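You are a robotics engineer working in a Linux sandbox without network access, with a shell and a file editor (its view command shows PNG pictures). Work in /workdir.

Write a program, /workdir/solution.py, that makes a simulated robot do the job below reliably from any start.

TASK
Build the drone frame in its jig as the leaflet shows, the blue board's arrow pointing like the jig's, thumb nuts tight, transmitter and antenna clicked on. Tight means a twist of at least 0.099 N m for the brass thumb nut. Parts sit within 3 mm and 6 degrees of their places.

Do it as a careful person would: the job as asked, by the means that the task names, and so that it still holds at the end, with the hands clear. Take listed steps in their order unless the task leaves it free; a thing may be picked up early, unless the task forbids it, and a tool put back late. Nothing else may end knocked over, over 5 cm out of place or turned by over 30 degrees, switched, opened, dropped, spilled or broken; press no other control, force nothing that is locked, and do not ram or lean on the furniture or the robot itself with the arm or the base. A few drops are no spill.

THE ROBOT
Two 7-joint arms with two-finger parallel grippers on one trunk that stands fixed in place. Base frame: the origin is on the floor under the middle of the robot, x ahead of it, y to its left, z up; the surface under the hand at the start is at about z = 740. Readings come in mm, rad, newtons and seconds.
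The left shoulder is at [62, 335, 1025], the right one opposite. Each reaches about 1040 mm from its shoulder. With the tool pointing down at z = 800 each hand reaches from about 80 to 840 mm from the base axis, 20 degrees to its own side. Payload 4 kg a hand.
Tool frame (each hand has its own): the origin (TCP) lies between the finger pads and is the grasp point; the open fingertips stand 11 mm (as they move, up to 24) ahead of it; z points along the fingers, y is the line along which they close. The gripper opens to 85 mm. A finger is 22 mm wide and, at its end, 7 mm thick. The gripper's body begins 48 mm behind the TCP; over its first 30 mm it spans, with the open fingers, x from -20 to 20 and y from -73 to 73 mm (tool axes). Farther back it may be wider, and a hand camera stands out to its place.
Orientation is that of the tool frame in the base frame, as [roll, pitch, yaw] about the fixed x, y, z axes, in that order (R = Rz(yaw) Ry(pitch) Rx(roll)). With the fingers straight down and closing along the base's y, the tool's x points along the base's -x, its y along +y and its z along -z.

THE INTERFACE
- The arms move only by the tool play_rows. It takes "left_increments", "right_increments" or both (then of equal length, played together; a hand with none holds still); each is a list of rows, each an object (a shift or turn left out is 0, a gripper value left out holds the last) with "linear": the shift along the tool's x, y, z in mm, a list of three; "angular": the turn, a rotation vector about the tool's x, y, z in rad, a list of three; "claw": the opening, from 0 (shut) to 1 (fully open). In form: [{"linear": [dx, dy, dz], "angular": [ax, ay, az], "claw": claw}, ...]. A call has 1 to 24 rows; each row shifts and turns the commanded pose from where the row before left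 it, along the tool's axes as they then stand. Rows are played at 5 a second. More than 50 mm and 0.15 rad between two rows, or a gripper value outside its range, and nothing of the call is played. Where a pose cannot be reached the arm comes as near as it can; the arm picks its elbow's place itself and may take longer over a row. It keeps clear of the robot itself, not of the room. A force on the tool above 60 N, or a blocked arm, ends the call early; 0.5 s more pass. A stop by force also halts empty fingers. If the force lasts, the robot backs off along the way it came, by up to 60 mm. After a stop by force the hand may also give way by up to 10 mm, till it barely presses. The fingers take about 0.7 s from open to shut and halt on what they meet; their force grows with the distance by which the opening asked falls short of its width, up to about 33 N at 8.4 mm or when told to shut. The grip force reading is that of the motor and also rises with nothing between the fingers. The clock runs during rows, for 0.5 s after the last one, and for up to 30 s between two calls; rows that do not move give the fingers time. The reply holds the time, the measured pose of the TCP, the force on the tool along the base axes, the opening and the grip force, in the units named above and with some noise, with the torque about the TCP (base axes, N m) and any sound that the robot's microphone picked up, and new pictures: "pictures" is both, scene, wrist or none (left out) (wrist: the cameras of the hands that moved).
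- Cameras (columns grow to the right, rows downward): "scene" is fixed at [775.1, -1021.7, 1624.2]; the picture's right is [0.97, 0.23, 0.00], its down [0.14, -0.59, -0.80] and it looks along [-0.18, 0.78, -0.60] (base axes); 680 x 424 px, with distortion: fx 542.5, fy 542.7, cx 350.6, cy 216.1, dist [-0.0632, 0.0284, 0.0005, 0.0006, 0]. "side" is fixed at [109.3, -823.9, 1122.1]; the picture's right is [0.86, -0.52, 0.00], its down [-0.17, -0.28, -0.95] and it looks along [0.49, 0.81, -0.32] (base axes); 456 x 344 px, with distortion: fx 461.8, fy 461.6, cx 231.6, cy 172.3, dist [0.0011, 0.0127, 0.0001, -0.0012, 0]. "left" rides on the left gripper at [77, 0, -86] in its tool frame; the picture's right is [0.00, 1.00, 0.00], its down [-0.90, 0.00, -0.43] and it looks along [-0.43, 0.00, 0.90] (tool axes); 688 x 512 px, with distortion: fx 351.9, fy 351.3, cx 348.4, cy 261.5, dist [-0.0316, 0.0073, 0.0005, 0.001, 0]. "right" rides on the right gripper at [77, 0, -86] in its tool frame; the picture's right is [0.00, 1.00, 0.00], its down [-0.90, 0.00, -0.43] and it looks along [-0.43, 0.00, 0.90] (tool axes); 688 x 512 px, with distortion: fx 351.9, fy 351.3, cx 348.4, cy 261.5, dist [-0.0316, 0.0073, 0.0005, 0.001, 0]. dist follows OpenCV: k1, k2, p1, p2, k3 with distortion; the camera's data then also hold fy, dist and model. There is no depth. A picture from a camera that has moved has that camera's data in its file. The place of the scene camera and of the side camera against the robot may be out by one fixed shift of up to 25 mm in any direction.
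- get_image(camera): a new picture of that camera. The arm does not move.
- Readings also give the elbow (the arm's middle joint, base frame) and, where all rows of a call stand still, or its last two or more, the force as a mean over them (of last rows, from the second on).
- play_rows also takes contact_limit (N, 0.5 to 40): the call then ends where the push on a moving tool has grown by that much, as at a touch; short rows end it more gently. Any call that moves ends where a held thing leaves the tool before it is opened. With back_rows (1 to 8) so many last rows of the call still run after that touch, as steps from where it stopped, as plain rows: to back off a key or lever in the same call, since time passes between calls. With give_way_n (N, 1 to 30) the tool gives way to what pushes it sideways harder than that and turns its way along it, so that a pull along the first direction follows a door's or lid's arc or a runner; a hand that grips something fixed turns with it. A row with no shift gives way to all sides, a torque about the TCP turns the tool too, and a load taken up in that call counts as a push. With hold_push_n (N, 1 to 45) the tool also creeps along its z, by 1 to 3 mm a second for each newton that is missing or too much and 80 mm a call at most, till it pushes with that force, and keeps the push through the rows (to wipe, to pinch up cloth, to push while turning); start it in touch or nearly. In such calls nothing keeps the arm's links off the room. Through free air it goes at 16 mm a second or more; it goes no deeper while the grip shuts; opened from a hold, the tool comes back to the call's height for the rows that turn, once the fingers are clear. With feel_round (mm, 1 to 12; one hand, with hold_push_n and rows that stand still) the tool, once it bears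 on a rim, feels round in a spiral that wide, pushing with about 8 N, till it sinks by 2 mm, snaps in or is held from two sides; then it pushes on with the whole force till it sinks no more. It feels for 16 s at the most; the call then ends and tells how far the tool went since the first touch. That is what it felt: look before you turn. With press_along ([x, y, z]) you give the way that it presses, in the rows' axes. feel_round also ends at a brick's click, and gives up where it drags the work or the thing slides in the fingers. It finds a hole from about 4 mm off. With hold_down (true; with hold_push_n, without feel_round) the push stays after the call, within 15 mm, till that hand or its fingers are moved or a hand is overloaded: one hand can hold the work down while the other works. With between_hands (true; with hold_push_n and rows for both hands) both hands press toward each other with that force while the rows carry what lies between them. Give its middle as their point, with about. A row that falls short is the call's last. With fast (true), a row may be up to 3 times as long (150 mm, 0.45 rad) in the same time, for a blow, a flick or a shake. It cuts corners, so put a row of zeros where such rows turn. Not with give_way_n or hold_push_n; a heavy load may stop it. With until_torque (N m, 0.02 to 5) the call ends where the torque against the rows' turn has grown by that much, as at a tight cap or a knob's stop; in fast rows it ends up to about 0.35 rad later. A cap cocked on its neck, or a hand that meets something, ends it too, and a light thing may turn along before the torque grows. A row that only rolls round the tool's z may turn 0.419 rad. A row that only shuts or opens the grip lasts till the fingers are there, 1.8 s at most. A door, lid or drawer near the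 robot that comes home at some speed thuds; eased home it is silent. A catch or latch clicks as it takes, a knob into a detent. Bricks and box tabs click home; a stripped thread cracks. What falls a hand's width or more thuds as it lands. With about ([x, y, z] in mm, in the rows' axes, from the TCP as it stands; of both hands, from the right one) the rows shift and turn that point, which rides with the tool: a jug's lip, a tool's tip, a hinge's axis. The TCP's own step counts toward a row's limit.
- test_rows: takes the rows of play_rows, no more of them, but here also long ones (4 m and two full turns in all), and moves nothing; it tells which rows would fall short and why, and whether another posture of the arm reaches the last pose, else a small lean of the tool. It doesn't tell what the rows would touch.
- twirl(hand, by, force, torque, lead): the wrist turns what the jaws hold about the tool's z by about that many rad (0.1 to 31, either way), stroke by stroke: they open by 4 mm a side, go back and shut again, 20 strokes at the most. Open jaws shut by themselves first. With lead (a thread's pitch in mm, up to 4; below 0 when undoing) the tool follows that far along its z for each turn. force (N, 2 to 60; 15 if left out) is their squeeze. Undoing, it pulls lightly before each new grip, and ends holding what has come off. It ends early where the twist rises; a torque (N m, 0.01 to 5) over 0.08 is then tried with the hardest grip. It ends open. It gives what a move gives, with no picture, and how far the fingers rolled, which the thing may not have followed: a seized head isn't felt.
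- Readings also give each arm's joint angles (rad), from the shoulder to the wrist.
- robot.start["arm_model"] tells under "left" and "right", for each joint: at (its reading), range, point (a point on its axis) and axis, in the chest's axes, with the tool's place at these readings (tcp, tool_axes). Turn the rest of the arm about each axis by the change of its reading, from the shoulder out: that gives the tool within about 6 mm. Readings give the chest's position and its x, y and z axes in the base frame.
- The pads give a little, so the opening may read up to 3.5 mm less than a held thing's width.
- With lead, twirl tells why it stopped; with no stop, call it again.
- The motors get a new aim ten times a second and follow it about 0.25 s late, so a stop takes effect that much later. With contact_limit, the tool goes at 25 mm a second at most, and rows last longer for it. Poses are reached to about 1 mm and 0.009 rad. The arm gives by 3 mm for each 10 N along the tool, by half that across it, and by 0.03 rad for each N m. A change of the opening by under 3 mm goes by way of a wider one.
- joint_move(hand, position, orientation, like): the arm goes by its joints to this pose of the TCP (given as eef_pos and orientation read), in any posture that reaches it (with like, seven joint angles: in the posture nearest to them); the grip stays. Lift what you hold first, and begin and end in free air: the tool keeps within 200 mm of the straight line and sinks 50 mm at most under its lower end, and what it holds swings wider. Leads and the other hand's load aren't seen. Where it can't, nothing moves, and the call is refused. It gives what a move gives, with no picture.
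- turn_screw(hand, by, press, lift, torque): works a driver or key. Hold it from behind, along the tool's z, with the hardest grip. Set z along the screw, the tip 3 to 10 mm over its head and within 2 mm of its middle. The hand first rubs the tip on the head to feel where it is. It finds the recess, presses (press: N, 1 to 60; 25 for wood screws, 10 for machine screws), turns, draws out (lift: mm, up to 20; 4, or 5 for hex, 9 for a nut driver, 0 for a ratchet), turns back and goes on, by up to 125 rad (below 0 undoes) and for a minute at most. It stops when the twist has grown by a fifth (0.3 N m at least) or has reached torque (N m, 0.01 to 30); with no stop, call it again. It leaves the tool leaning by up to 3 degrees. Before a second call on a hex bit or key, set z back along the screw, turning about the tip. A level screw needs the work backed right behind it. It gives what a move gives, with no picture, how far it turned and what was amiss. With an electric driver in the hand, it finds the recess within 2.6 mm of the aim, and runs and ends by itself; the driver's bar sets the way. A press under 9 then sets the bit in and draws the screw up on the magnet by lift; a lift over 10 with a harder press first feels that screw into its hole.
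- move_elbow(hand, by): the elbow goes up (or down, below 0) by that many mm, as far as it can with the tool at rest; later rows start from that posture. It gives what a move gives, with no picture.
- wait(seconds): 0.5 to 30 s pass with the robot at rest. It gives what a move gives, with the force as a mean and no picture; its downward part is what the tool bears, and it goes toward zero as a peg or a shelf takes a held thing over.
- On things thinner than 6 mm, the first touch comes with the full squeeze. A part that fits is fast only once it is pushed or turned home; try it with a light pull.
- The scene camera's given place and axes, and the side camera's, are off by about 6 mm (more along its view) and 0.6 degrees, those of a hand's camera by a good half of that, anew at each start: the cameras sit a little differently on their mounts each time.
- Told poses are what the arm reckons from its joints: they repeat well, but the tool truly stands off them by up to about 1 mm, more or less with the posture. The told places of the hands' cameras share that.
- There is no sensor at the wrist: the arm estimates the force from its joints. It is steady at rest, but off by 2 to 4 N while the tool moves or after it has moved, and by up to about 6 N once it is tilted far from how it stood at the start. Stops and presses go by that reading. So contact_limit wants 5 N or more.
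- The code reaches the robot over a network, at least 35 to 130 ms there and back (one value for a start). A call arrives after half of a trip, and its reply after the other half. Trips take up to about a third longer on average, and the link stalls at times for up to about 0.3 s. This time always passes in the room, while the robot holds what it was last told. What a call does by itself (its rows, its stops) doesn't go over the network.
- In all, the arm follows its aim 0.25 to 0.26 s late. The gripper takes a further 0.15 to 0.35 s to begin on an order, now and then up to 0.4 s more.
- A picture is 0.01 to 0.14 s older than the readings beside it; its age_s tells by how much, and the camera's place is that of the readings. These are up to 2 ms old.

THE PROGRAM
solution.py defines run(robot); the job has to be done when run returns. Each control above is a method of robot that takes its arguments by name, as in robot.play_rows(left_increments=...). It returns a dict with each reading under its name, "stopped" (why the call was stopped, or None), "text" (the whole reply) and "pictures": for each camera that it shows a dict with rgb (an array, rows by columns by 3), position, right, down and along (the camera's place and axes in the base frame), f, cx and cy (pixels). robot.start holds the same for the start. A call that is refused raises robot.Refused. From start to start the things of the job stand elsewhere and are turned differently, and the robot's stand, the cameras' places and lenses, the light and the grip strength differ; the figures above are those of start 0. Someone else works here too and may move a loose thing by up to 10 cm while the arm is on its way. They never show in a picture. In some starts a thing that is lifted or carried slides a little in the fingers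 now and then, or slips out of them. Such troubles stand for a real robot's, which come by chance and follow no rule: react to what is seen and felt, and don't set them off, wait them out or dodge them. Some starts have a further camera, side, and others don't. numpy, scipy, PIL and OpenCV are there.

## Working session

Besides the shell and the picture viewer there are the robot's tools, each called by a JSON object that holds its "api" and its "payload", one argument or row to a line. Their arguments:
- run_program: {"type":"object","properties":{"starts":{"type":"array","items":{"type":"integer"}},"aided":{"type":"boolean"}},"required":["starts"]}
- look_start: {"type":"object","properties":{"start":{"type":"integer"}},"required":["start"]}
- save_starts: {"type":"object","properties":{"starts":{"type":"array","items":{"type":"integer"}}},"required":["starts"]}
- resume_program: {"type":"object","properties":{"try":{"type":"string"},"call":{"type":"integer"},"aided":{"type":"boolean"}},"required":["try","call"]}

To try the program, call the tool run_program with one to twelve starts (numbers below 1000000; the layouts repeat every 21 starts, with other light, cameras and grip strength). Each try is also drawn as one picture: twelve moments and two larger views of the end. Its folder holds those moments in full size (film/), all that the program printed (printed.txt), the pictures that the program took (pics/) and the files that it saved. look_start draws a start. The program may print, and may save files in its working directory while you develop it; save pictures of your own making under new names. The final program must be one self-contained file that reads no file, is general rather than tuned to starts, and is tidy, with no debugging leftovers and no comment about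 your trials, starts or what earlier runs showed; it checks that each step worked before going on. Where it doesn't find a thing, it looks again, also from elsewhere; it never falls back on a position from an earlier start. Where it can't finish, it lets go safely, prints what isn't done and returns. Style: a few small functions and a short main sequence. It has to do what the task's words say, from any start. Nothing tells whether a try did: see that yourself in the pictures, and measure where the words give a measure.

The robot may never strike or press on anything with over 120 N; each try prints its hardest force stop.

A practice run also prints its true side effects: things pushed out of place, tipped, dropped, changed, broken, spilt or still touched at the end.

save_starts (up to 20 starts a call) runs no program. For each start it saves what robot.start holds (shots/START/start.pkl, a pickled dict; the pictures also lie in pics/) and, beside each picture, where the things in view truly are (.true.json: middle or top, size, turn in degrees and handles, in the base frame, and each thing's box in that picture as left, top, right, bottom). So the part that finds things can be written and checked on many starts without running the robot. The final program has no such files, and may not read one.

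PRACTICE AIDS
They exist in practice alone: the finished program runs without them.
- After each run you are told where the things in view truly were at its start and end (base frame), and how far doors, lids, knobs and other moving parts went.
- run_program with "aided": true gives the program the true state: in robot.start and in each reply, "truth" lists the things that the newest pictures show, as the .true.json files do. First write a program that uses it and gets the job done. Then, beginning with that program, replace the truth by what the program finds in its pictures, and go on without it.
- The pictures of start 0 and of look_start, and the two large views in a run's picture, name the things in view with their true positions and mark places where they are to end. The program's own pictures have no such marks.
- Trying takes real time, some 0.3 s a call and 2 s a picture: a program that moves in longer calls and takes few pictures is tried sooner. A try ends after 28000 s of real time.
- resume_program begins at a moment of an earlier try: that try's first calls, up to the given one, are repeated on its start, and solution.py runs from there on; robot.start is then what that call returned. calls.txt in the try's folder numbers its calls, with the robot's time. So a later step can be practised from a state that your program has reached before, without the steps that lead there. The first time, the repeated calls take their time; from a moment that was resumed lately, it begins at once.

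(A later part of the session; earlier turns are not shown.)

{"api": "run_program", "payload": {
  "starts": [148,149,152,154,157,121,122,165,166,167],
  "aided": true
}}

```text
start 148: the program ran to its end; ended at 1953 s after 858 calls; force stops 0; side effects: none; picture: runs/034_start148/film.png
truly, at the start (base frame, mm): bottom plate middle [382.0, 196.0, 765.0], turned -47.0 degrees; middle plate middle [633.0, 220.0, 765.0], turned 23.0 degrees; top plate middle [659.0, 241.0, 754.0], turned -78.0 degrees; orange motor arm middle [401.0, 36.0, 757.0], turned 100.0 degrees; orange motor arm middle [548.0, -324.0, 757.0], turned 26.0 degrees; silver motor arm middle [388.0, -102.0, 757.0], turned -22.0 degrees; silver motor arm middle [652.0, -283.0, 757.0], turned -83.0 degrees; purple spacer middle [402.0, -316.0, 755.0], turned -159.0 degrees; purple spacer middle [710.0, -278.0, 755.0], turned -41.0 degrees; purple spacer middle [671.0, -373.0, 755.0], turned -116.0 degrees; purple spacer middle [625.0, -444.0, 763.0], turned 15.0 degrees; red speed controller middle [469.0, 373.0, 754.0], turned -88.0 degrees; blue flight controller middle [749.0, 93.0, 744.0], turned -64.0 degrees; orange camera middle [793.0, 185.0, 750.0], turned 8.0 degrees; brass thumb nut middle [638.0, -56.0, 754.0], turned -69.0 degrees; brass thumb nut middle [397.0, -210.0, 745.0], turned -46.0 degrees
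truly, at the end (base frame, mm): bottom plate middle [382.0, 196.0, 765.0], turned -47.0 degrees; middle plate middle [298.0, -234.0, 752.0], turned 74.0 degrees; top plate middle [304.0, -189.0, 742.0], turned -24.0 degrees; orange motor arm middle [401.0, 36.0, 757.0], turned 100.0 degrees; orange motor arm middle [548.0, -324.0, 757.0], turned 26.0 degrees; silver motor arm middle [388.0, -102.0, 757.0], turned -22.0 degrees; silver motor arm middle [652.0, -283.0, 757.0], turned -83.0 degrees; purple spacer middle [402.0, -316.0, 755.0], turned -159.0 degrees; purple spacer middle [710.0, -278.0, 755.0], turned -41.0 degrees; purple spacer middle [671.0, -373.0, 755.0], turned -116.0 degrees; purple spacer middle [625.0, -444.0, 763.0], turned 15.0 degrees; red speed controller middle [469.0, 373.0, 754.0], turned -88.0 degrees; blue flight controller middle [749.0, 93.0, 744.0], turned -64.0 degrees; orange camera middle [793.0, 185.0, 750.0], turned 8.0 degrees; brass thumb nut middle [638.0, -56.0, 754.0], turned -69.0 degrees; brass thumb nut middle [397.0, -210.0, 745.0], turned -46.0 degrees

start 149: the program ran to its end; ended at 1440 s after 718 calls; force stops 3, the hardest at 60 N; side effects: none; picture: runs/034_start149/film.png
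truly, at the start (base frame, mm): bottom plate middle [452.0, 237.0, 770.0], turned 2.0 degrees; middle plate middle [677.0, 336.0, 764.0], turned -163.0 degrees; top plate middle [722.0, 372.0, 754.0], turned -91.0 degrees; orange motor arm middle [606.0, -320.0, 757.0], turned -180.0 degrees; orange motor arm middle [463.0, 103.0, 757.0], turned 91.0 degrees; silver motor arm middle [611.0, -119.0, 757.0], turned -94.0 degrees; silver motor arm middle [788.0, -167.0, 757.0], turned -6.0 degrees; purple spacer middle [526.0, -270.0, 755.0], turned 9.0 degrees; purple spacer middle [616.0, -232.0, 763.0], turned -147.0 degrees; purple spacer middle [336.0, -163.0, 755.0], turned 170.0 degrees; purple spacer middle [669.0, -55.0, 755.0], turned 61.0 degrees; red speed controller middle [460.0, 493.0, 754.0], turned -89.0 degrees; blue flight controller middle [722.0, 474.0, 744.0], turned -157.0 degrees; orange camera middle [371.0, 389.0, 750.0], turned 101.0 degrees; brass thumb nut middle [445.0, -26.0, 745.0], turned -102.0 degrees; brass thumb nut middle [421.0, -86.0, 745.0], turned 153.0 degrees
truly, at the end (base frame, mm): bottom plate middle [452.0, 237.0, 770.0], turned 2.0 degrees; middle plate middle [473.0, -249.0, 751.0], turned -133.0 degrees; top plate middle [512.0, -72.0, 742.0], turned -52.0 degrees; orange motor arm middle [606.0, -320.0, 757.0], turned -180.0 degrees; orange motor arm middle [463.0, 103.0, 757.0], turned 91.0 degrees; silver motor arm middle [611.0, -119.0, 757.0], turned -94.0 degrees; silver motor arm middle [788.0, -167.0, 757.0], turned -6.0 degrees; purple spacer middle [526.0, -270.0, 755.0], turned 9.0 degrees; purple spacer middle [616.0, -232.0, 763.0], turned -147.0 degrees; purple spacer middle [336.0, -163.0, 755.0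], turned 170.0 degrees; purple spacer middle [669.0, -55.0, 755.0], turned 61.0 degrees; red speed controller middle [460.0, 493.0, 754.0], turned -89.0 degrees; blue flight controller middle [722.0, 474.0, 744.0], turned -157.0 degrees; orange camera middle [371.0, 389.0, 750.0], turned 101.0 degrees; brass thumb nut middle [445.0, -26.0, 745.0], turned -102.0 degrees; brass thumb nut middle [421.0, -86.0, 745.0], turned 153.0 degrees

start 152: the program ran to its end; ended at 1374 s after 668 calls; force stops 1, the hardest at 60 N; side effects: none; picture: runs/034_start152/film.png
truly, at the start (base frame, mm): bottom plate middle [499.0, 244.0, 772.0], turned 38.0 degrees; middle plate middle [716.0, 281.0, 765.0], turned 104.0 degrees; top plate middle [717.0, 330.0, 754.0], turned -89.0 degrees; orange motor arm middle [611.0, -172.0, 757.0], turned 93.0 degrees; orange motor arm middle [381.0, 59.0, 757.0], turned 54.0 degrees; silver motor arm middle [414.0, -96.0, 757.0], turned -17.0 degrees; silver motor arm middle [690.0, -160.0, 757.0], turned -97.0 degrees; purple spacer middle [406.0, -232.0, 755.0], turned 18.0 degrees; purple spacer middle [496.0, -399.0, 755.0], turned -95.0 degrees; purple spacer middle [350.0, -202.0, 755.0], turned -137.0 degrees; purple spacer middle [627.0, -299.0, 763.0], turned 112.0 degrees; red speed controller middle [574.0, 459.0, 754.0], turned -99.0 degrees; blue flight controller middle [833.0, 413.0, 744.0], turned -115.0 degrees; orange camera middle [345.0, 344.0, 750.0], turned -17.0 degrees; brass thumb nut middle [765.0, -378.0, 745.0], turned -13.0 degrees; brass thumb nut middle [785.0, -182.0, 745.0], turned 91.0 degrees
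truly, at the end (base frame, mm): bottom plate middle [499.0, 244.0, 772.0], turned 38.0 degrees; middle plate middle [476.0, -354.0, 751.0], turned 131.0 degrees; top plate middle [477.0, -225.0, 742.0], turned -66.0 degrees; orange motor arm middle [611.0, -172.0, 757.0], turned 93.0 degrees; orange motor arm middle [381.0, 59.0, 757.0], turned 54.0 degrees; silver motor arm middle [414.0, -96.0, 757.0], turned -17.0 degrees; silver motor arm middle [690.0, -160.0, 757.0], turned -97.0 degrees; purple spacer middle [406.0, -232.0, 755.0], turned 18.0 degrees; purple spacer middle [479.0, -417.0, 755.0], turned -106.0 degrees; purple spacer middle [350.0, -202.0, 755.0], turned -137.0 degrees; purple spacer middle [627.0, -299.0, 763.0], turned 112.0 degrees; red speed controller middle [574.0, 459.0, 754.0], turned -99.0 degrees; blue flight controller middle [833.0, 413.0, 744.0], turned -115.0 degrees; orange camera middle [345.0, 344.0, 750.0], turned -17.0 degrees; brass thumb nut middle [765.0, -378.0, 745.0], turned -13.0 degrees; brass thumb nut middle [785.0, -182.0, 745.0], turned 91.0 degrees

start 154: the program ran to its end; ended at 1409 s after 673 calls; force stops 0; side effects: none; picture: runs/034_start154/film.png
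truly, at the start (base frame, mm): bottom plate middle [455.0, 236.0, 765.0], turned 84.0 degrees; middle plate middle [724.0, 339.0, 764.0], turned -18.0 degrees; top plate middle [764.0, 332.0, 754.0], turned -103.0 degrees; orange motor arm middle [352.0, -297.0, 757.0], turned 54.0 degrees; orange motor arm middle [653.0, -112.0, 757.0], turned -45.0 degrees; silver motor arm middle [694.0, -377.0, 757.0], turned 20.0 degrees; silver motor arm middle [426.0, -1.0, 757.0], turned 141.0 degrees; purple spacer middle [720.0, -304.0, 763.0], turned 3.0 degrees; purple spacer middle [582.0, -339.0, 755.0], turned -134.0 degrees; purple spacer middle [496.0, -131.0, 755.0], turned 89.0 degrees; purple spacer middle [447.0, -213.0, 755.0], turned 162.0 degrees; red speed controller middle [523.0, 498.0, 754.0], turned -113.0 degrees; blue flight controller middle [722.0, 233.0, 749.0], turned -165.0 degrees; orange camera middle [838.0, 484.0, 750.0], turned -7.0 degrees; brass thumb nut middle [488.0, -340.0, 745.0], turned 120.0 degrees; brass thumb nut middle [733.0, -215.0, 747.0], turned 43.0 degrees
truly, at the end (base frame, mm): bottom plate middle [455.0, 236.0, 765.0], turned 84.0 degrees; middle plate middle [341.0, -44.0, 752.0], turned -67.0 degrees; top plate middle [384.0, -144.0, 742.0], turned -143.0 degrees; orange motor arm middle [352.0, -297.0, 757.0], turned 54.0 degrees; orange motor arm middle [653.0, -112.0, 757.0], turned -45.0 degrees; silver motor arm middle [694.0, -377.0, 757.0], turned 20.0 degrees; silver motor arm middle [426.0, -1.0, 757.0], turned 141.0 degrees; purple spacer middle [720.0, -304.0, 763.0], turned 3.0 degrees; purple spacer middle [582.0, -339.0, 755.0], turned -134.0 degrees; purple spacer middle [496.0, -131.0, 755.0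], turned 89.0 degrees; purple spacer middle [447.0, -213.0, 755.0], turned 162.0 degrees; red speed controller middle [523.0, 498.0, 754.0], turned -113.0 degrees; blue flight controller middle [722.0, 233.0, 749.0], turned -165.0 degrees; orange camera middle [838.0, 484.0, 750.0], turned -7.0 degrees; brass thumb nut middle [488.0, -340.0, 745.0], turned 120.0 degrees; brass thumb nut middle [781.0, -45.0, 745.0], turned 25.0 degrees

start 157: the program ran to its end; ended at 499 s after 276 calls; force stops 0; side effects: none; picture: runs/034_start157/film.png
truly, at the start (base frame, mm): bottom plate middle [389.0, 275.0, 777.0], turned -158.0 degrees; middle plate middle [585.0, 260.0, 765.0], turned -164.0 degrees; top plate middle [599.0, 308.0, 754.0], turned -81.0 degrees; orange motor arm middle [392.0, 35.0, 757.0], turned 114.0 degrees; orange motor arm middle [464.0, -179.0, 757.0], turned 0.0 degrees; silver motor arm middle [692.0, -157.0, 757.0], turned -52.0 degrees; silver motor arm middle [865.0, -249.0, 757.0], turned -153.0 degrees; purple spacer middle [635.0, -292.0, 763.0], turned -154.0 degrees; purple spacer middle [556.0, -174.0, 755.0], turned 149.0 degrees; purple spacer middle [479.0, -9.0, 755.0], turned 59.0 degrees; purple spacer middle [731.0, -416.0, 755.0], turned 135.0 degrees; red speed controller middle [589.0, 423.0, 754.0], turned -98.0 degrees; blue flight controller middle [983.0, 415.0, 744.0], turned 124.0 degrees; orange camera middle [812.0, 335.0, 750.0], turned -102.0 degrees; brass thumb nut middle [618.0, -125.0, 745.0], turned 90.0 degrees; brass thumb nut middle [771.0, -308.0, 745.0], turned 44.0 degrees
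truly, at the end (base frame, mm): bottom plate middle [389.0, 275.0, 777.0], turned -158.0 degrees; middle plate middle [352.0, -352.0, 751.0], turned -169.0 degrees; top plate middle [329.0, -125.0, 742.0], turned -83.0 degrees; orange motor arm middle [392.0, 35.0, 757.0], turned 114.0 degrees; orange motor arm middle [464.0, -179.0, 757.0], turned 0.0 degrees; silver motor arm middle [692.0, -157.0, 757.0], turned -52.0 degrees; silver motor arm middle [865.0, -249.0, 757.0], turned -153.0 degrees; purple spacer middle [635.0, -292.0, 763.0], turned -154.0 degrees; purple spacer middle [556.0, -174.0, 755.0], turned 149.0 degrees; purple spacer middle [479.0, -9.0, 755.0], turned 59.0 degrees; purple spacer middle [731.0, -416.0, 755.0], turned 135.0 degrees; red speed controller middle [589.0, 423.0, 754.0], turned -98.0 degrees; blue flight controller middle [983.0, 415.0, 744.0], turned 124.0 degrees; orange camera middle [812.0, 335.0, 750.0], turned -102.0 degrees; brass thumb nut middle [618.0, -125.0, 745.0], turned 90.0 degrees; brass thumb nut middle [771.0, -308.0, 745.0], turned 44.0 degrees

start 121: the program ran to its end; ended at 1170 s after 640 calls; force stops 1, the hardest at 60 N; side effects: none; picture: runs/034_start121/film.png
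truly, at the start (base frame, mm): bottom plate middle [320.0, 191.0, 771.0], turned 50.0 degrees; middle plate middle [592.0, 265.0, 765.0], turned -86.0 degrees; top plate middle [607.0, 250.0, 754.0], turned -79.0 degrees; orange motor arm middle [340.0, -54.0, 757.0], turned -33.0 degrees; orange motor arm middle [468.0, -162.0, 757.0], turned 168.0 degrees; silver motor arm middle [363.0, -244.0, 757.0], turned 96.0 degrees; silver motor arm middle [824.0, -257.0, 757.0], turned -134.0 degrees; purple spacer middle [502.0, 39.0, 764.0], turned -53.0 degrees; purple spacer middle [688.0, -193.0, 755.0], turned 11.0 degrees; purple spacer middle [765.0, -423.0, 755.0], turned -98.0 degrees; purple spacer middle [623.0, -261.0, 755.0], turned 7.0 degrees; red speed controller middle [488.0, 385.0, 754.0], turned -90.0 degrees; blue flight controller middle [606.0, 432.0, 744.0], turned -53.0 degrees; orange camera middle [706.0, 309.0, 750.0], turned -121.0 degrees; brass thumb nut middle [567.0, -174.0, 745.0], turned -70.0 degrees; brass thumb nut middle [596.0, -347.0, 753.0], turned -1.0 degrees
truly, at the end (base frame, mm): bottom plate middle [323.0, 193.0, 765.0], turned 51.0 degrees; middle plate middle [368.0, 19.0, 753.0], turned -25.0 degrees; top plate middle [393.0, 43.0, 742.0], turned -24.0 degrees; orange motor arm middle [333.0, -83.0, 757.0], turned -34.0 degrees; orange motor arm middle [468.0, -162.0, 757.0], turned 168.0 degrees; silver motor arm middle [363.0, -244.0, 757.0], turned 96.0 degrees; silver motor arm middle [824.0, -257.0, 757.0], turned -134.0 degrees; purple spacer middle [502.0, 39.0, 764.0], turned -53.0 degrees; purple spacer middle [688.0, -193.0, 755.0], turned 11.0 degrees; purple spacer middle [765.0, -423.0, 755.0],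 turned -98.0 degrees; purple spacer middle [623.0, -261.0, 755.0], turned 7.0 degrees; red speed controller middle [488.0, 385.0, 754.0], turned -90.0 degrees; blue flight controller middle [606.0, 432.0, 744.0], turned -53.0 degrees; orange camera middle [706.0, 309.0, 750.0], turned -121.0 degrees; brass thumb nut middle [567.0, -174.0, 745.0], turned -70.0 degrees; brass thumb nut middle [596.0, -347.0, 753.0], turned -1.0 degrees

start 122: the program ran to its end; ended at 840 s after 504 calls; force stops 0; side effects: none; picture: runs/034_start122/film.png
truly, at the start (base frame, mm): bottom plate middle [473.0, 228.0, 777.0], turned 154.0 degrees; middle plate middle [676.0, 174.0, 765.0], turned -34.0 degrees; top plate middle [677.0, 218.0, 754.0], turned -85.0 degrees; orange motor arm middle [612.0, -285.0, 757.0], turned 85.0 degrees; orange motor arm middle [677.0, -271.0, 757.0], turned -90.0 degrees; silver motor arm middle [466.0, -135.0, 757.0], turned 56.0 degrees; silver motor arm middle [780.0, -195.0, 757.0], turned -103.0 degrees; purple spacer middle [647.0, -511.0, 755.0], turned -29.0 degrees; purple spacer middle [892.0, -340.0, 755.0], turned -44.0 degrees; purple spacer middle [499.0, -314.0, 755.0], turned 76.0 degrees; purple spacer middle [468.0, -351.0, 755.0], turned 155.0 degrees; red speed controller middle [628.0, 328.0, 754.0], turned -72.0 degrees; blue flight controller middle [479.0, 61.0, 744.0], turned 77.0 degrees; orange camera middle [831.0, 277.0, 750.0], turned 94.0 degrees; brass thumb nut middle [685.0, -174.0, 754.0], turned 26.0 degrees; brass thumb nut middle [419.0, -426.0, 745.0], turned -149.0 degrees
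truly, at the end (base frame, mm): bottom plate middle [473.0, 228.0, 777.0], turned 154.0 degrees; middle plate middle [368.0, -67.0, 751.0], turned 4.0 degrees; top plate middle [360.0, 44.0, 742.0], turned -47.0 degrees; orange motor arm middle [612.0, -285.0, 757.0], turned 85.0 degrees; orange motor arm middle [677.0, -271.0, 757.0], turned -90.0 degrees; silver motor arm middle [466.0, -135.0, 757.0], turned 56.0 degrees; silver motor arm middle [780.0, -195.0, 757.0], turned -103.0 degrees; purple spacer middle [647.0, -511.0, 755.0], turned -29.0 degrees; purple spacer middle [892.0, -340.0, 755.0], turned -44.0 degrees; purple spacer middle [499.0, -314.0, 755.0], turned 76.0 degrees; purple spacer middle [468.0, -351.0, 755.0], turned 155.0 degrees; red speed controller middle [628.0, 328.0, 754.0], turned -72.0 degrees; blue flight controller middle [479.0, 61.0, 744.0], turned 77.0 degrees; orange camera middle [831.0, 277.0, 750.0], turned 94.0 degrees; brass thumb nut middle [685.0, -174.0, 754.0], turned 26.0 degrees; brass thumb nut middle [419.0, -426.0, 745.0], turned -149.0 degrees

start 165: the program ran to its end; ended at 821 s after 483 calls; force stops 1, the hardest at 60 N; side effects: none; picture: runs/034_start165/film.png
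truly, at the start (base frame, mm): bottom plate middle [495.0, 96.0, 765.0], turned -91.0 degrees; middle plate middle [761.0, 112.0, 765.0], turned 98.0 degrees; top plate middle [747.0, 156.0, 754.0], turned -94.0 degrees; orange motor arm middle [412.0, -66.0, 757.0], turned 6.0 degrees; orange motor arm middle [668.0, -297.0, 757.0], turned -86.0 degrees; silver motor arm middle [580.0, -286.0, 757.0], turned -51.0 degrees; silver motor arm middle [772.0, -297.0, 757.0], turned -78.0 degrees; purple spacer middle [448.0, -416.0, 755.0], turned -151.0 degrees; purple spacer middle [769.0, -475.0, 763.0], turned 117.0 degrees; purple spacer middle [712.0, -360.0, 755.0], turned -108.0 degrees; purple spacer middle [508.0, -276.0, 755.0], turned -84.0 degrees; red speed controller middle [496.0, 365.0, 754.0], turned -102.0 degrees; blue flight controller middle [461.0, 259.0, 744.0], turned -36.0 degrees; orange camera middle [833.0, 299.0, 750.0], turned 106.0 degrees; brass thumb nut middle [582.0, -520.0, 745.0], turned 162.0 degrees; brass thumb nut middle [742.0, -168.0, 754.0], turned -154.0 degrees
truly, at the end (base frame, mm): bottom plate middle [495.0, 96.0, 765.0], turned -91.0 degrees; middle plate middle [338.0, 22.0, 753.0], turned 24.0 degrees; top plate middle [380.0, 58.0, 742.0], turned -164.0 degrees; orange motor arm middle [412.0, -66.0, 757.0], turned 6.0 degrees; orange motor arm middle [668.0, -297.0, 757.0], turned -86.0 degrees; silver motor arm middle [580.0, -286.0, 757.0], turned -51.0 degrees; silver motor arm middle [772.0, -297.0, 757.0], turned -78.0 degrees; purple spacer middle [448.0, -416.0, 755.0], turned -151.0 degrees; purple spacer middle [769.0, -475.0, 763.0], turned 117.0 degrees; purple spacer middle [712.0, -360.0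, 755.0], turned -108.0 degrees; purple spacer middle [508.0, -276.0, 755.0], turned -84.0 degrees; red speed controller middle [496.0, 365.0, 754.0], turned -102.0 degrees; blue flight controller middle [461.0, 259.0, 744.0], turned -36.0 degrees; orange camera middle [833.0, 299.0, 750.0], turned 106.0 degrees; brass thumb nut middle [582.0, -520.0, 745.0], turned 162.0 degrees; brass thumb nut middle [673.0, -85.0, 754.0], turned 86.0 degrees

start 166: the program ran to its end; ended at 612 s after 345 calls; force stops 0; side effects: none; picture: runs/034_start166/film.png
truly, at the start (base frame, mm): bottom plate middle [436.0, 299.0, 765.0], turned 77.0 degrees; middle plate middle [683.0, 186.0, 764.0], turned -134.0 degrees; top plate middle [732.0, 249.0, 756.0], turned -87.0 degrees; orange motor arm middle [555.0, -190.0, 757.0], turned 160.0 degrees; orange motor arm middle [649.0, -233.0, 757.0], turned -91.0 degrees; silver motor arm middle [404.0, -17.0, 757.0], turned -90.0 degrees; silver motor arm middle [802.0, -279.0, 757.0], turned 2.0 degrees; purple spacer middle [414.0, -235.0, 755.0], turned 36.0 degrees; purple spacer middle [792.0, -386.0, 755.0], turned 110.0 degrees; purple spacer middle [718.0, -19.0, 764.0], turned 154.0 degrees; purple spacer middle [362.0, -263.0, 755.0], turned -78.0 degrees; red speed controller middle [569.0, 364.0, 754.0], turned -90.0 degrees; blue flight controller middle [558.0, 256.0, 753.0], turned -139.0 degrees; orange camera middle [907.0, 432.0, 750.0], turned -28.0 degrees; brass thumb nut middle [556.0, -137.0, 747.0], turned 179.0 degrees; brass thumb nut middle [701.0, 56.0, 754.0], turned 70.0 degrees
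truly, at the end (base frame, mm): bottom plate middle [436.0, 299.0, 765.0], turned 77.0 degrees; middle plate middle [309.0, -47.0, 751.0], turned -115.0 degrees; top plate middle [373.0, 129.0, 742.0], turned -62.0 degrees; orange motor arm middle [555.0, -190.0, 757.0], turned 160.0 degrees; orange motor arm middle [649.0, -233.0, 757.0], turned -91.0 degrees; silver motor arm middle [404.0, -17.0, 757.0], turned -90.0 degrees; silver motor arm middle [802.0, -279.0, 757.0], turned 2.0 degrees; purple spacer middle [414.0, -235.0, 755.0], turned 36.0 degrees; purple spacer middle [792.0, -386.0, 755.0], turned 110.0 degrees; purple spacer middle [718.0, -19.0, 764.0], turned 154.0 degrees; purple spacer middle [362.0, -263.0, 755.0], turned -78.0 degrees; red speed controller middle [569.0, 364.0, 754.0], turned -90.0 degrees; blue flight controller middle [558.0, 256.0, 753.0], turned -139.0 degrees; orange camera middle [907.0, 432.0, 750.0], turned -28.0 degrees; brass thumb nut middle [556.0, -137.0, 747.0], turned 179.0 degrees; brass thumb nut middle [701.0, 56.0, 754.0], turned 70.0 degrees

start 167: the program ran to its end; ended at 849 s after 444 calls; force stops 0; side effects: none; picture: runs/034_start167/film.png
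truly, at the start (base frame, mm): bottom plate middle [385.0, 259.0, 765.0], turned -34.0 degrees; middle plate middle [652.0, 315.0, 765.0], turned -155.0 degrees; top plate middle [653.0, 325.0, 754.0], turned -82.0 degrees; orange motor arm middle [399.0, -46.0, 757.0], turned 0.0 degrees; orange motor arm middle [719.0, -142.0, 757.0], turned 0.0 degrees; silver motor arm middle [600.0, -141.0, 757.0], turned -75.0 degrees; silver motor arm middle [420.0, 47.0, 757.0], turned 49.0 degrees; purple spacer middle [655.0, -356.0, 755.0], turned 130.0 degrees; purple spacer middle [820.0, -160.0, 755.0], turned -105.0 degrees; purple spacer middle [745.0, -340.0, 755.0], turned 120.0 degrees; purple spacer middle [573.0, -45.0, 755.0], turned 137.0 degrees; red speed controller middle [449.0, 507.0, 754.0], turned -86.0 degrees; blue flight controller middle [675.0, 466.0, 744.0], turned 94.0 degrees; orange camera middle [794.0, 370.0, 750.0], turned 168.0 degrees; brass thumb nut middle [807.0, -326.0, 745.0], turned 88.0 degrees; brass thumb nut middle [752.0, -80.0, 745.0], turned -101.0 degrees
truly, at the end (base frame, mm): bottom plate middle [385.0, 259.0, 765.0], turned -34.0 degrees; middle plate middle [403.0, -119.0, 751.0], turned -14.0 degrees; top plate middle [440.0, -239.0, 742.0], turned 81.0 degrees; orange motor arm middle [399.0, -46.0, 757.0], turned 0.0 degrees; orange motor arm middle [719.0, -142.0, 757.0], turned 0.0 degrees; silver motor arm middle [600.0, -141.0, 757.0], turned -75.0 degrees; silver motor arm middle [420.0, 47.0, 757.0], turned 49.0 degrees; purple spacer middle [655.0, -356.0, 755.0], turned 130.0 degrees; purple spacer middle [820.0, -160.0, 755.0], turned -105.0 degrees; purple spacer middle [745.0, -340.0, 755.0],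 turned 120.0 degrees; purple spacer middle [573.0, -45.0, 755.0], turned 137.0 degrees; red speed controller middle [449.0, 507.0, 754.0], turned -86.0 degrees; blue flight controller middle [675.0, 466.0, 744.0], turned 94.0 degrees; orange camera middle [794.0, 370.0, 750.0], turned 168.0 degrees; brass thumb nut middle [807.0, -326.0, 745.0], turned 88.0 degrees; brass thumb nut middle [752.0, -80.0, 745.0], turned -101.0 degrees
```

```bash
cd /workdir
W=140 ./ex 034
```

```text
== runs/034_start121
155.2 pair [16.47 13.29 -1.32 y-172.8 t0.4,-0.2]
168.2 place [371.93 46.40 741.00 y-149.1 t0,0] 12 1.90
189.1 pair [15.71 13.05 -1.53 y-172.5 t0,0]
299.3 TROUBLE the top plate is not where it was
332.9 pair [14.80 15.02 -1.49 y-172.4 t0,-0]
349.0 place [399.06 40.68 741.00 y-137.5 t0,0] 2 0.75
369.8 pair [14.81 15.06 -1.50 y-172.4 t0,-0]
474.8 TROUBLE the top plate is not where it was
508.9 pair [14.41 17.14 -1.39 y-173.3 t0,-0]
524.6 place [368.98 37.67 741.00 y-124.3 t0,0] 2 0.58
545.4 pair [14.37 17.15 -1.30 y-173.3 t0,0]
639.9 TROUBLE the top plate is not where it was
672.7 pair [14.24 19.01 -1.39 y6.0 t0,-0]
687.0 place [371.89 52.13 741.00 y-153.0 t0,0] 12 1.90
706.1 pair [14.21 18.97 -1.43 y6.0 t0,-0]
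821.9 pair [26.05 23.00 -1.47 y4.9 t0,0]
836.6 place [386.25 51.14 741.00 y-150.5 t0,0] 2 0.57
858.3 pair [12.75 21.81 -1.60 y4.8 t0,0]
954.2 TROUBLE the top plate is not where it was
985.4 pair [12.37 25.56 -1.66 y2.8 t0,0]
999.1 place [376.30 82.46 741.00 y-20.0 t0,0] 2 0.64
1024.7 pair [12.51 25.57 -1.23 y2.8 t-1.5,-0.1]
1158.1 TROUBLE the top plate is not where it was
1170.0 rss 415 cpu 136.21
== runs/034_start122
148.9 pair [-23.53 37.53 -1.34 y-50.8 t1,-0.2]
162.6 place [381.05 -5.89 741.00 y-4.3 t0,0] 25 0.59
180.4 pair [-23.68 37.30 -1.87 y-51.0 t0,-0]
283.3 TROUBLE the top plate is not where it was
323.6 pair [-23.65 43.52 -1.67 y-49.2 t0,-0]
337.2 place [379.83 -8.98 741.00 y-3.0 t0,0] 25 0.60
359.1 pair [-23.64 43.44 -1.88 y-49.2 t0,0]
454.1 TROUBLE the top plate is not where it was
497.0 pair [-24.01 50.44 -1.74 y-46.5 t0,-0]
512.3 place [379.53 -11.36 741.00 y-3.9 t0,0] 25 0.60
517.1 TROUBLE the middle plate slipped out of the fingers
546.8 pair [-24.14 50.58 -0.98 y-46.5 t1,-0.1]
562.9 place [379.52 -11.33 741.00 y-3.9 t0,0] 25 0.60
584.9 pair [-24.10 50.49 -0.91 y-46.5 t1.2,0]
658.3 TROUBLE the top plate is not where it was
700.1 pair [-23.34 53.46 0.23 y-46.9 t2,0.7]
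715.1 place [377.45 -18.20 741.00 y-2.9 t0,0] 25 0.61
737.7 pair [-23.31 53.36 0.28 y-46.9 t2.2,0.8]
816.5 pair [0.71 111.52 -0.02 y-51.3 t0,-0]
816.5 done part
837.6 TROUBLE the top plate slipped out of the fingers
840.2 rss 415 cpu 110.93
== runs/034_start148
19.7 pair [32.71 9.59 -1.15 y-101.5 t-0,-0.6]
34.3 place [319.68 -298.94 741.00 y58.5 t0,0] 25 7.12
65.3 pair [32.67 9.57 -1.21 y-101.6 t0.3,-0.6]
300.0 pair [35.07 10.11 -1.12 y-101.1 t0.4,-0.4]
322.3 place [289.72 59.41 741.00 y-73.5 t0,0] 25 4.00
346.8 pair [35.06 10.25 -1.17 y-101.0 t0.4,-0.4]
698.6 pair [38.20 9.14 -1.28 y-100.3 t1,-0.2]
719.6 place [318.06 -210.48 741.00 y91.2 t0,0] 25 12.83
746.0 pair [38.27 9.07 -1.65 y-100.3 t0,-0.1]
1026.3 pair [39.01 8.86 -1.58 y-100.1 t0,-0]
1049.6 place [309.35 -200.21 741.00 y74.6 t0,0] 25 5.65
1073.7 pair [38.97 8.85 -1.26 y-100.1 t0.3,-0.4]
1281.9 pair [40.12 9.25 -1.19 y-99.4 t0.3,-0.5]
1303.7 place [309.25 -203.48 741.00 y74.9 t0,0] 25 5.73
1328.3 pair [40.15 9.26 -1.23 y-99.3 t0.3,-0.4]
1720.0 pair [45.22 7.64 -1.19 y-97.6 t0,-0]
1730.1 TROUBLE the left arm does not get there
1770.3 pair [45.23 7.70 -1.19 y-97.6 t0,-0]
1780.0 TROUBLE the left arm does not get there
1819.6 pair [45.25 7.72 -1.26 y-97.6 t0,-0]
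1830.0 TROUBLE the left arm does not get there
1869.4 pair [45.22 7.72 -1.25 y-97.6 t0,-0]
1879.4 TROUBLE the left arm does not get there
1921.0 pair [45.24 7.72 -1.31 y-97.6 t0,-0]
1931.6 TROUBLE the left arm does not get there
1952.9 rss 407 cpu 84.70
== runs/034_start149
15.8 pair [-53.84 -22.14 -1.42 y71.5 t-0,-0]
30.7 place [483.19 -158.32 741.00 y-139.3 t0,0] 25 0.47
57.9 pair [-53.86 -21.98 -1.34 y71.5 t-0,-0]
308.6 pair [-62.07 -29.98 -1.98 y70.9 t-1.1,-0.6]
321.9 place [481.68 -164.79 741.00 y-137.4 t0,0] 25 0.38
340.4 pair [-59.45 -21.70 -1.33 y70.9 t-1,-0.5]
642.8 pair [-70.77 -23.48 -1.40 y71.3 t-0.9,0.5]
657.6 place [444.15 -238.61 741.00 y-129.1 t0,0] 25 0.48
674.8 pair [-70.91 -23.21 -0.59 y71.2 t-0,-0.1]
828.8 pair [-81.44 -28.13 -0.97 y71.2 t-1.6,-0.6]
846.2 place [476.25 -169.36 741.00 y-129.4 t0,0] 25 0.39
852.2 TROUBLE the middle plate slipped out of the fingers
888.6 pair [-81.58 -28.20 -1.02 y71.1 t-1.5,-0.5]
904.1 place [474.91 -174.67 741.00 y-129.3 t0,0] 25 0.37
922.2 pair [-81.65 -28.20 -1.05 y71.1 t-1.5,-0.5]
978.9 pair [-85.63 -40.25 -1.74 y71.6 t-1.5,-0.6]
992.1 place [372.92 12.74 741.00 y-102.4 t0,0] 25 0.59
1015.8 pair [-82.16 -28.20 -0.37 y71.5 t-0,-0]
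1110.2 TROUBLE the top plate is not where it was
1148.4 pair [-88.25 -27.95 -0.17 y72.7 t0.3,1.8]
1162.0 place [474.80 -175.79 741.00 y-128.0 t0,0] 25 0.37
1185.4 pair [-88.32 -28.10 -0.22 y72.7 t-0.1,-0]
1315.0 pair [-155.64 -93.15 -0.22 y82.0 t0,-0]
1315.0 done part
1338.4 TROUBLE the top plate slipped out of the fingers
1387.3 TROUBLE the top plate slipped out of the fingers
1438.8 TROUBLE the top plate slipped out of the fingers
1440.2 rss 413 cpu 93.09
== runs/034_start152
17.9 pair [47.64 -12.49 -1.88 y166.9 t-0,-0]
32.3 place [361.45 -303.19 741.00 y140.9 t0,0] 12 5.50
65.4 pair [47.17 -12.16 -1.43 y166.7 t-0,-0]
209.8 TROUBLE the top plate is not where it was
245.1 pair [50.29 -15.69 -0.64 y-13.4 t-0.4,-0.4]
259.0 place [401.47 -317.49 741.00 y140.5 t0,0] 12 2.73
279.8 pair [50.16 -15.48 -1.27 y-13.3 t-0,-0]
492.5 pair [55.86 -21.54 -1.70 y-12.8 t-0,-0.1]
506.6 place [361.51 -310.34 741.00 y139.1 t0,0] 12 5.33
527.0 pair [55.57 -21.65 -0.77 y-12.9 t-0.4,-0.5]
688.5 TROUBLE the top plate is not where it was
722.5 pair [59.01 -25.60 -0.75 y166.9 t-0.4,-0.4]
735.9 place [361.51 -319.89 741.00 y139.0 t0,0] 12 5.27
755.7 pair [59.00 -25.59 -0.79 y166.8 t-0.4,-0.4]
984.9 TROUBLE the top plate is not where it was
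1015.6 pair [65.75 -32.95 -0.70 y166.1 t-0.7,-0.6]
1030.7 place [484.85 -308.10 741.00 y123.3 t0,0] 2 0.61
1053.3 pair [65.72 -32.59 -2.04 y166.3 t-0,-0.1]
1301.9 pair [96.15 -85.44 0.34 y162.9 t0,0]
1301.9 done part
1324.0 TROUBLE the top plate slipped out of the fingers
1373.5 TROUBLE the top plate slipped out of the fingers
1374.4 rss 414 cpu 99.83
== runs/034_start154
16.6 pair [39.68 5.58 -1.25 y-84.9 t0,-0]
34.6 place [356.37 -108.68 741.00 y60.9 t0,0] 25 1.81
63.1 pair [39.70 5.46 -1.31 y-85.0 t0,-0]
239.9 pair [41.51 5.82 -1.33 y-84.4 t0,-0]
255.3 place [358.79 -98.69 741.00 y61.3 t0,0] 25 1.28
273.4 pair [41.51 5.88 -1.38 y-84.4 t0,-0]
431.2 pair [47.00 4.42 -0.74 y-83.2 t0,-0]
447.0 place [355.12 -111.59 741.00 y-117.6 t0,0] 25 1.64
466.7 pair [46.94 4.44 -0.49 y-83.2 t0,0.1]
587.5 TROUBLE the top plate is not where it was
620.0 pair [49.74 5.26 -0.65 y97.5 t0,0]
640.7 place [357.28 -97.62 741.00 y-63.0 t0,0] 25 0.87
667.5 pair [49.71 5.67 -0.58 y97.8 t0,0]
1012.6 pair [71.78 5.06 0.25 y103.8 t0.2,-1.4]
1026.3 place [348.55 -87.94 741.00 y-66.6 t0,0] 25 0.82
1042.5 pair [71.63 5.00 0.27 y103.8 t0.4,-1.5]
1214.1 pair [102.65 4.81 1.87 y110.8 t1.3,-3.8]
1214.1 done part
1238.5 TROUBLE the top plate slipped out of the fingers
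1292.6 TROUBLE the top plate slipped out of the fingers
1347.6 TROUBLE the top plate slipped out of the fingers
1407.3 TROUBLE the top plate slipped out of the fingers
1408.5 rss 399 cpu 93.10
== runs/034_start157
17.4 pair [-27.31 -42.13 -0.70 y83.4 t-1.2,-0]
33.6 place [341.16 -281.16 741.00 y-164.1 t0,0] 25 3.73
64.2 pair [-27.23 -42.16 -0.64 y83.4 t-1.5,-0.1]
284.4 pair [-27.73 -104.17 0.34 y86.2 t-0,0]
284.4 done part
295.7 TROUBLE the top plate is not where it was
340.4 TROUBLE the top plate is not where it was
394.7 TROUBLE the top plate slipped out of the fingers
447.4 TROUBLE the top plate slipped out of the fingers
498.2 TROUBLE the top plate slipped out of the fingers
499.1 rss 403 cpu 43.82
== runs/034_start165
21.1 pair [45.57 7.89 -0.99 y-11.7 t0,-0.5]
36.7 place [363.84 -195.88 741.00 y41.1 t0,0] 25 1.72
64.8 pair [45.58 7.93 -1.05 y-11.7 t0,-0.7]
154.5 TROUBLE the top plate is not where it was
186.2 pair [46.68 8.75 -1.23 y168.9 t-0.1,-0.7]
199.0 place [344.23 66.37 741.00 y38.0 t0,0] 25 0.72
222.3 pair [46.42 8.74 -2.20 y168.9 t0,-0]
342.5 TROUBLE the top plate is not where it was
376.1 pair [49.16 10.89 -1.06 y170.4 t0.2,-0.6]
389.2 place [344.28 67.08 741.00 y34.6 t0,0] 25 0.72
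406.0 pair [49.12 10.85 -1.02 y170.4 t0.2,-0.6]
511.9 TROUBLE the top plate is not where it was
540.8 pair [50.92 12.59 -0.82 y171.1 t0.2,-0.7]
553.7 place [344.60 68.55 741.00 y30.9 t0,0] 25 0.71
570.4 pair [50.93 12.58 -1.04 y171.1 t0.1,-0.6]
664.8 TROUBLE the top plate is not where it was
691.8 pair [52.37 14.25 -0.99 y171.5 t0.2,-0.7]
704.4 place [344.53 68.22 741.00 y29.3 t0,0] 25 0.71
720.5 pair [52.31 14.19 -1.12 y171.5 t0.2,-0.6]
810.5 TROUBLE the top plate is not where it was
821.2 rss 398 cpu 78.53
== runs/034_start166
19.2 pair [-79.89 -7.17 -0.92 y-133.3 t-0.7,0.6]
34.4 place [328.84 50.63 741.00 y-112.1 t0,0] 25 1.25
54.6 pair [-80.26 -6.75 0.02 y-133.5 t0.9,1.3]
239.7 pair [-99.81 -10.39 -0.86 y-133.2 t-0.5,1.2]
255.6 place [322.93 9.79 741.00 y-110.2 t0,0] 25 1.07
270.4 pair [-99.97 -10.00 0.32 y-133.2 t1.2,1.5]
376.4 pair [-160.21 -31.11 -0.19 y-125.8 t-0,0]
376.4 done part
404.6 TROUBLE the top plate slipped out of the fingers
455.8 TROUBLE the fingers missed the top plate
506.3 TROUBLE the top plate slipped out of the fingers
558.4 TROUBLE the fingers missed the top plate
610.6 TROUBLE the top plate slipped out of the fingers
611.7 rss 381 cpu 55.44
== runs/034_start167
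20.3 pair [-4.88 -9.00 -1.41 y73.3 t0,0.1]
35.9 place [468.38 -146.00 741.00 y-149.6 t0,0] 25 0.42
64.2 pair [-4.79 -8.98 -1.41 y73.3 t-0,0]
299.1 pair [-11.78 -30.16 -1.21 y81.7 t-0.9,0.1]
313.7 place [416.90 -164.17 741.00 y152.8 t0,0] 25 0.65
331.2 pair [-11.73 -30.18 -1.18 y81.6 t-1.1,0.1]
486.7 pair [-6.86 -46.49 -0.28 y84.7 t-2.6,0.2]
501.6 place [417.71 -190.32 741.00 y-2.8 t0,0] 25 0.60
523.9 pair [-6.91 -46.55 -0.26 y84.5 t-2.5,-0]
622.8 pair [25.67 -102.83 0.07 y92.9 t0,-0]
622.8 done part
645.9 TROUBLE the fingers missed the top plate
696.8 TROUBLE the fingers missed the top plate
750.4 TROUBLE the fingers missed the top plate
800.3 TROUBLE the top plate slipped out of the fingers
845.6 TROUBLE the fingers missed the top plate
849.1 rss 410 cpu 56.83
```

```bash
cd /workdir; tg(){ ./lg $1 $2 $3 | grep -E "tug|stopped|hp:|TOUCH" | awk -v n=${4:-5} '/tug/{c++; if(c%n!=1 && n>1) next} {print}' | sed -E 's/, /,/g' | cut -c1-170; }; export V=1; echo 165; tg 034_start165 222 342 4| grep -v "cl: 40} \[.*[0-9]\] *$"; echo 148; tg 034_start148 746 1026 10| grep -v "cl: 40} \[.*[0-9]\] *$"; echo 154;  tg 034_start154 667 1012 14| grep -v "cl: 40} \[.*[0-9]\] *$"; grep -h "stopped in\|force on" runs/034_start{149,152,121,165}/log.txt | grep -v "changed" | cut -c1-330
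```

```text
165
241.7 . l 7 {cl: 6} [382.00 117.40 769.90 y74.5 l-13.6,3.7] g0.0 F[1.0,0.8,0.8] TOUCH6"}
244.6 . l 12 {hp: 42,'hold_down': True} [382.10 117.10 769.20 y74.4 l-13.6,3.4] g0.0 F[-4.8,4.9,42.3]
247.8 tug -0.17 [2.7,9.5,-5.6] [-6.5,1.2,40.6] [0.36,-0.1,-0.18] -1.93
259.8 tug 6.72 [4.8,23.7,-8.4] [-6.1,-14.1,42.1] [1.91,-0.53,-0.28] -10.22
271.6 tug 7.51 [5.5,28.8,-10.5] [-5.8,-19.0,41.0] [0.7,-0.19,0.22] -12.74
283.4 tug 10.37 [5.7,26.1,-10.2] [-4.6,-17.1,41.3] [-0.17,0.05,0.02] -11.13
295.2 tug 23.17 [5.8,25.1,-4.5] [-5.5,-14.5,41.6] [-0.8,0.22,-2.38] -10.40
307.0 tug 24.52 [5.8,27.7,1.1] [-5.5,-17.7,41.0] [-0.07,0.02,-1.58] -11.63
319.1 tug 51.81 [-0.2,0.6,0.5] [-6.0,-9.2,42.0] [-0.09,0.02,4.12] -6.58
322.9 tug 63.49 [0.2,0.7,-0.2] [-6.0,-9.1,42.1] [0.08,-0.02,0.92] -6.58
326.7 tug 62.05 [-0.4,0.4,-0.3] [-5.7,-9.1,41.7] [-0.23,0.07,0.62] -6.58
148
762.0 . l 7 {cl: 6} [321.10 -163.40 769.80 y75.6 l-13.8,3.5] g0.0 F[2.1,1.8,2.4] TOUCH7"}
765.0 . l 12 {hp: 42,'hold_down': True} [323.30 -167.60 769.30 y75.5 l-14.6,3.0] g0.0 F[-4.2,9.5,42.9]
768.3 tug -3.45 [2.7,5.2,0.0] [-3.9,7.9,42.1] [3.4,-0.87,-0.4] -4.04
801.6 tug 16.68 [6.1,25.7,-6.6] [-2.3,-17.0,41.5] [-0.12,0.03,-0.6] -20.96
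831.6 tug 17.14 [7.7,29.0,-7.3] [-1.9,-19.2,40.4] [-0.33,0.09,-0.1] -22.44
861.7 tug 17.43 [7.3,27.5,-5.5] [-1.8,-18.6,40.3] [-0.01,0.0,0.2] -22.24
891.7 tug 21.09 [7.7,28.9,-4.8] [-2.6,-19.5,39.8] [-0.62,0.16,-0.5] -22.92
921.7 tug 22.06 [8.4,29.2,-2.7] [-3.2,-19.9,40.7] [-0.06,0.02,-0.4] -22.95
951.6 tug 22.60 [7.1,30.3,-3.8] [-2.8,-20.3,40.7] [0.01,-0.0,0.1] -22.95
981.6 tug 22.94 [7.3,27.6,-4.2] [-2.6,-20.2,40.6] [0.12,-0.03,-0.7] -22.85
1002.1 tug 22.17 [-0.1,2.7,0.7] [-2.6,-13.1,43.9] [1.11,-0.29,0.5] -17.71
154
687.7 . r 7 {cl: 6} [379.90 -142.20 769.60 y-76.1 l14.0,3.4] g0.0 F[-0.4,0.5,0.9] TOUCH7"}
690.7 . r 12 {hp: 42,'hold_down': True} [380.10 -142.20 768.70 y-76.1 l13.9,3.1] g0.0 F[-6.6,-3.1,41.7]
694.0 tug 0.01 [2.6,-12.0,-3.9] [-6.4,-0.5,41.6] [0.71,0.18,-0.38] -0.66
736.0 tug 8.67 [7.1,-28.8,-6.6] [-3.5,18.4,41.5] [-0.07,-0.02,-0.28] -11.07
778.0 tug 11.24 [6.7,-28.3,-7.0] [-4.9,22.9,41.0] [-0.09,-0.02,-0.18] -13.42
819.9 tug 15.42 [8.2,-28.4,-6.1] [-5.4,22.7,39.7] [-0.3,-0.07,-0.18] -13.56
861.9 tug 20.68 [9.3,-27.8,-4.2] [-5.6,22.8,41.3] [-0.27,-0.07,-0.08] -13.71
903.7 tug 23.52 [5.8,-28.8,-2.0] [-5.3,24.2,42.2] [-0.05,-0.01,-0.18] -14.02
945.7 tug 27.61 [7.5,-27.7,1.3] [-6.3,24.2,42.9] [-0.14,-0.03,-0.38] -14.15
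987.5 tug 35.11 [9.6,-27.4,2.1] [-6.1,23.9,43.5] [-0.65,-0.16,-0.38] -14.05
  279.4    . r 12 {'contact_limit': 40} [493.80 -246.80 761.50 y-13.6 l0.4,-0.3] e(0.60 -1.14 -0.22 -0.19 -0.07 -0.12) g85.2 F[-1.3, 0.7, -0.3] q[0.2, 0.7, 0.0, 1.9, -0.1, 0.5, -0.4] stopped in row 3 (left hand): the force on the tool passed its limit at 60 N (the readings are from after the stop); the commanded pose is now the 
  615.8    . r 12 {'contact_limit': 40} [484.30 -259.10 761.90 y-15.7 l1.1,-1.0] e(2.12 -0.39 4.73 0.57 -0.52 0.01) g85.2 F[-0.3, 1.9, 2.2] q[0.2, 0.7, 0.0, 1.9, -0.0, 0.5, -0.4] stopped in row 12 (left hand): the force on the tool passed its limit at 60 N (the readings are from after the stop); the commanded pose is now the mea
  852.2    . r 12  [488.10 -179.60 789.40 y-39.2 l0.1,0.1] e(-0.63 0.03 -0.32 0.10 0.07 0.26) g0.0 F[-1.2, 1.8, 0.8] q[0.4, 0.7, 0.1, 1.8, -0.1, 0.6, -0.9] stopped in row 12 (right hand): the held thing left the tool; the commanded pose is now the measured one {'stops so far': '2, the hardest at 60 N', 'stopped in row 12 (right 
  942.4    . r 12 {'contact_limit': 40} [489.10 -215.20 761.10 y-13.6 l-0.0,0.0] e(0.47 5.21 -0.54 -0.04 0.01 -0.16) g85.2 F[-1.6, 1.1, 0.2] q[0.3, 0.7, 0.0, 1.9, -0.0, 0.6, -0.5] stopped in row 2 (left hand): the force on the tool passed its limit at 60 N (the readings are from after the stop); the commanded pose is now the mea
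  180.0    . r 12 {'contact_limit': 40} [346.20 -395.40 758.80 y0.8 l-0.3,0.1] e(2.01 -3.50 -6.53 -1.73 -0.15 -0.86) g85.3 F[0.7, -0.3, -0.6] q[-0.2, 0.6, -0.0, 2.4, 0.1, 0.2, 0.1] stopped in row 3 (left hand): the force on the tool passed its limit at 60 N (the readings are from after the stop); the commanded pose is now the me
  923.5    . l 12 {'contact_limit': 40} [321.10 112.20 759.60 y45.3 l-1.0,-0.8] e(-1.34 1.71 1.64 0.08 0.24 0.06) g85.2 F[0.2, -0.1, -0.4] q[0.7, 0.6, 0.1, 2.2, -0.1, 0.3, -1.3] stopped in row 4 (right hand): the force on the tool passed its limit at 60 N (the readings are from after the stop); the commanded pose is now the meas
  779.0    . r 12 {'contact_limit': 40} [355.10 -3.00 761.50 y-14.3 l0.3,-0.7] e(0.05 -5.09 0.09 -0.40 0.04 -0.18) g85.2 F[-0.6, -0.8, -0.1] q[0.8, 0.7, -0.0, 1.9, 0.0, 0.5, -1.1] stopped in row 3 (left hand): the force on the tool passed its limit at 60 N (the readings are from after the stop); the commanded pose is now the mea
```

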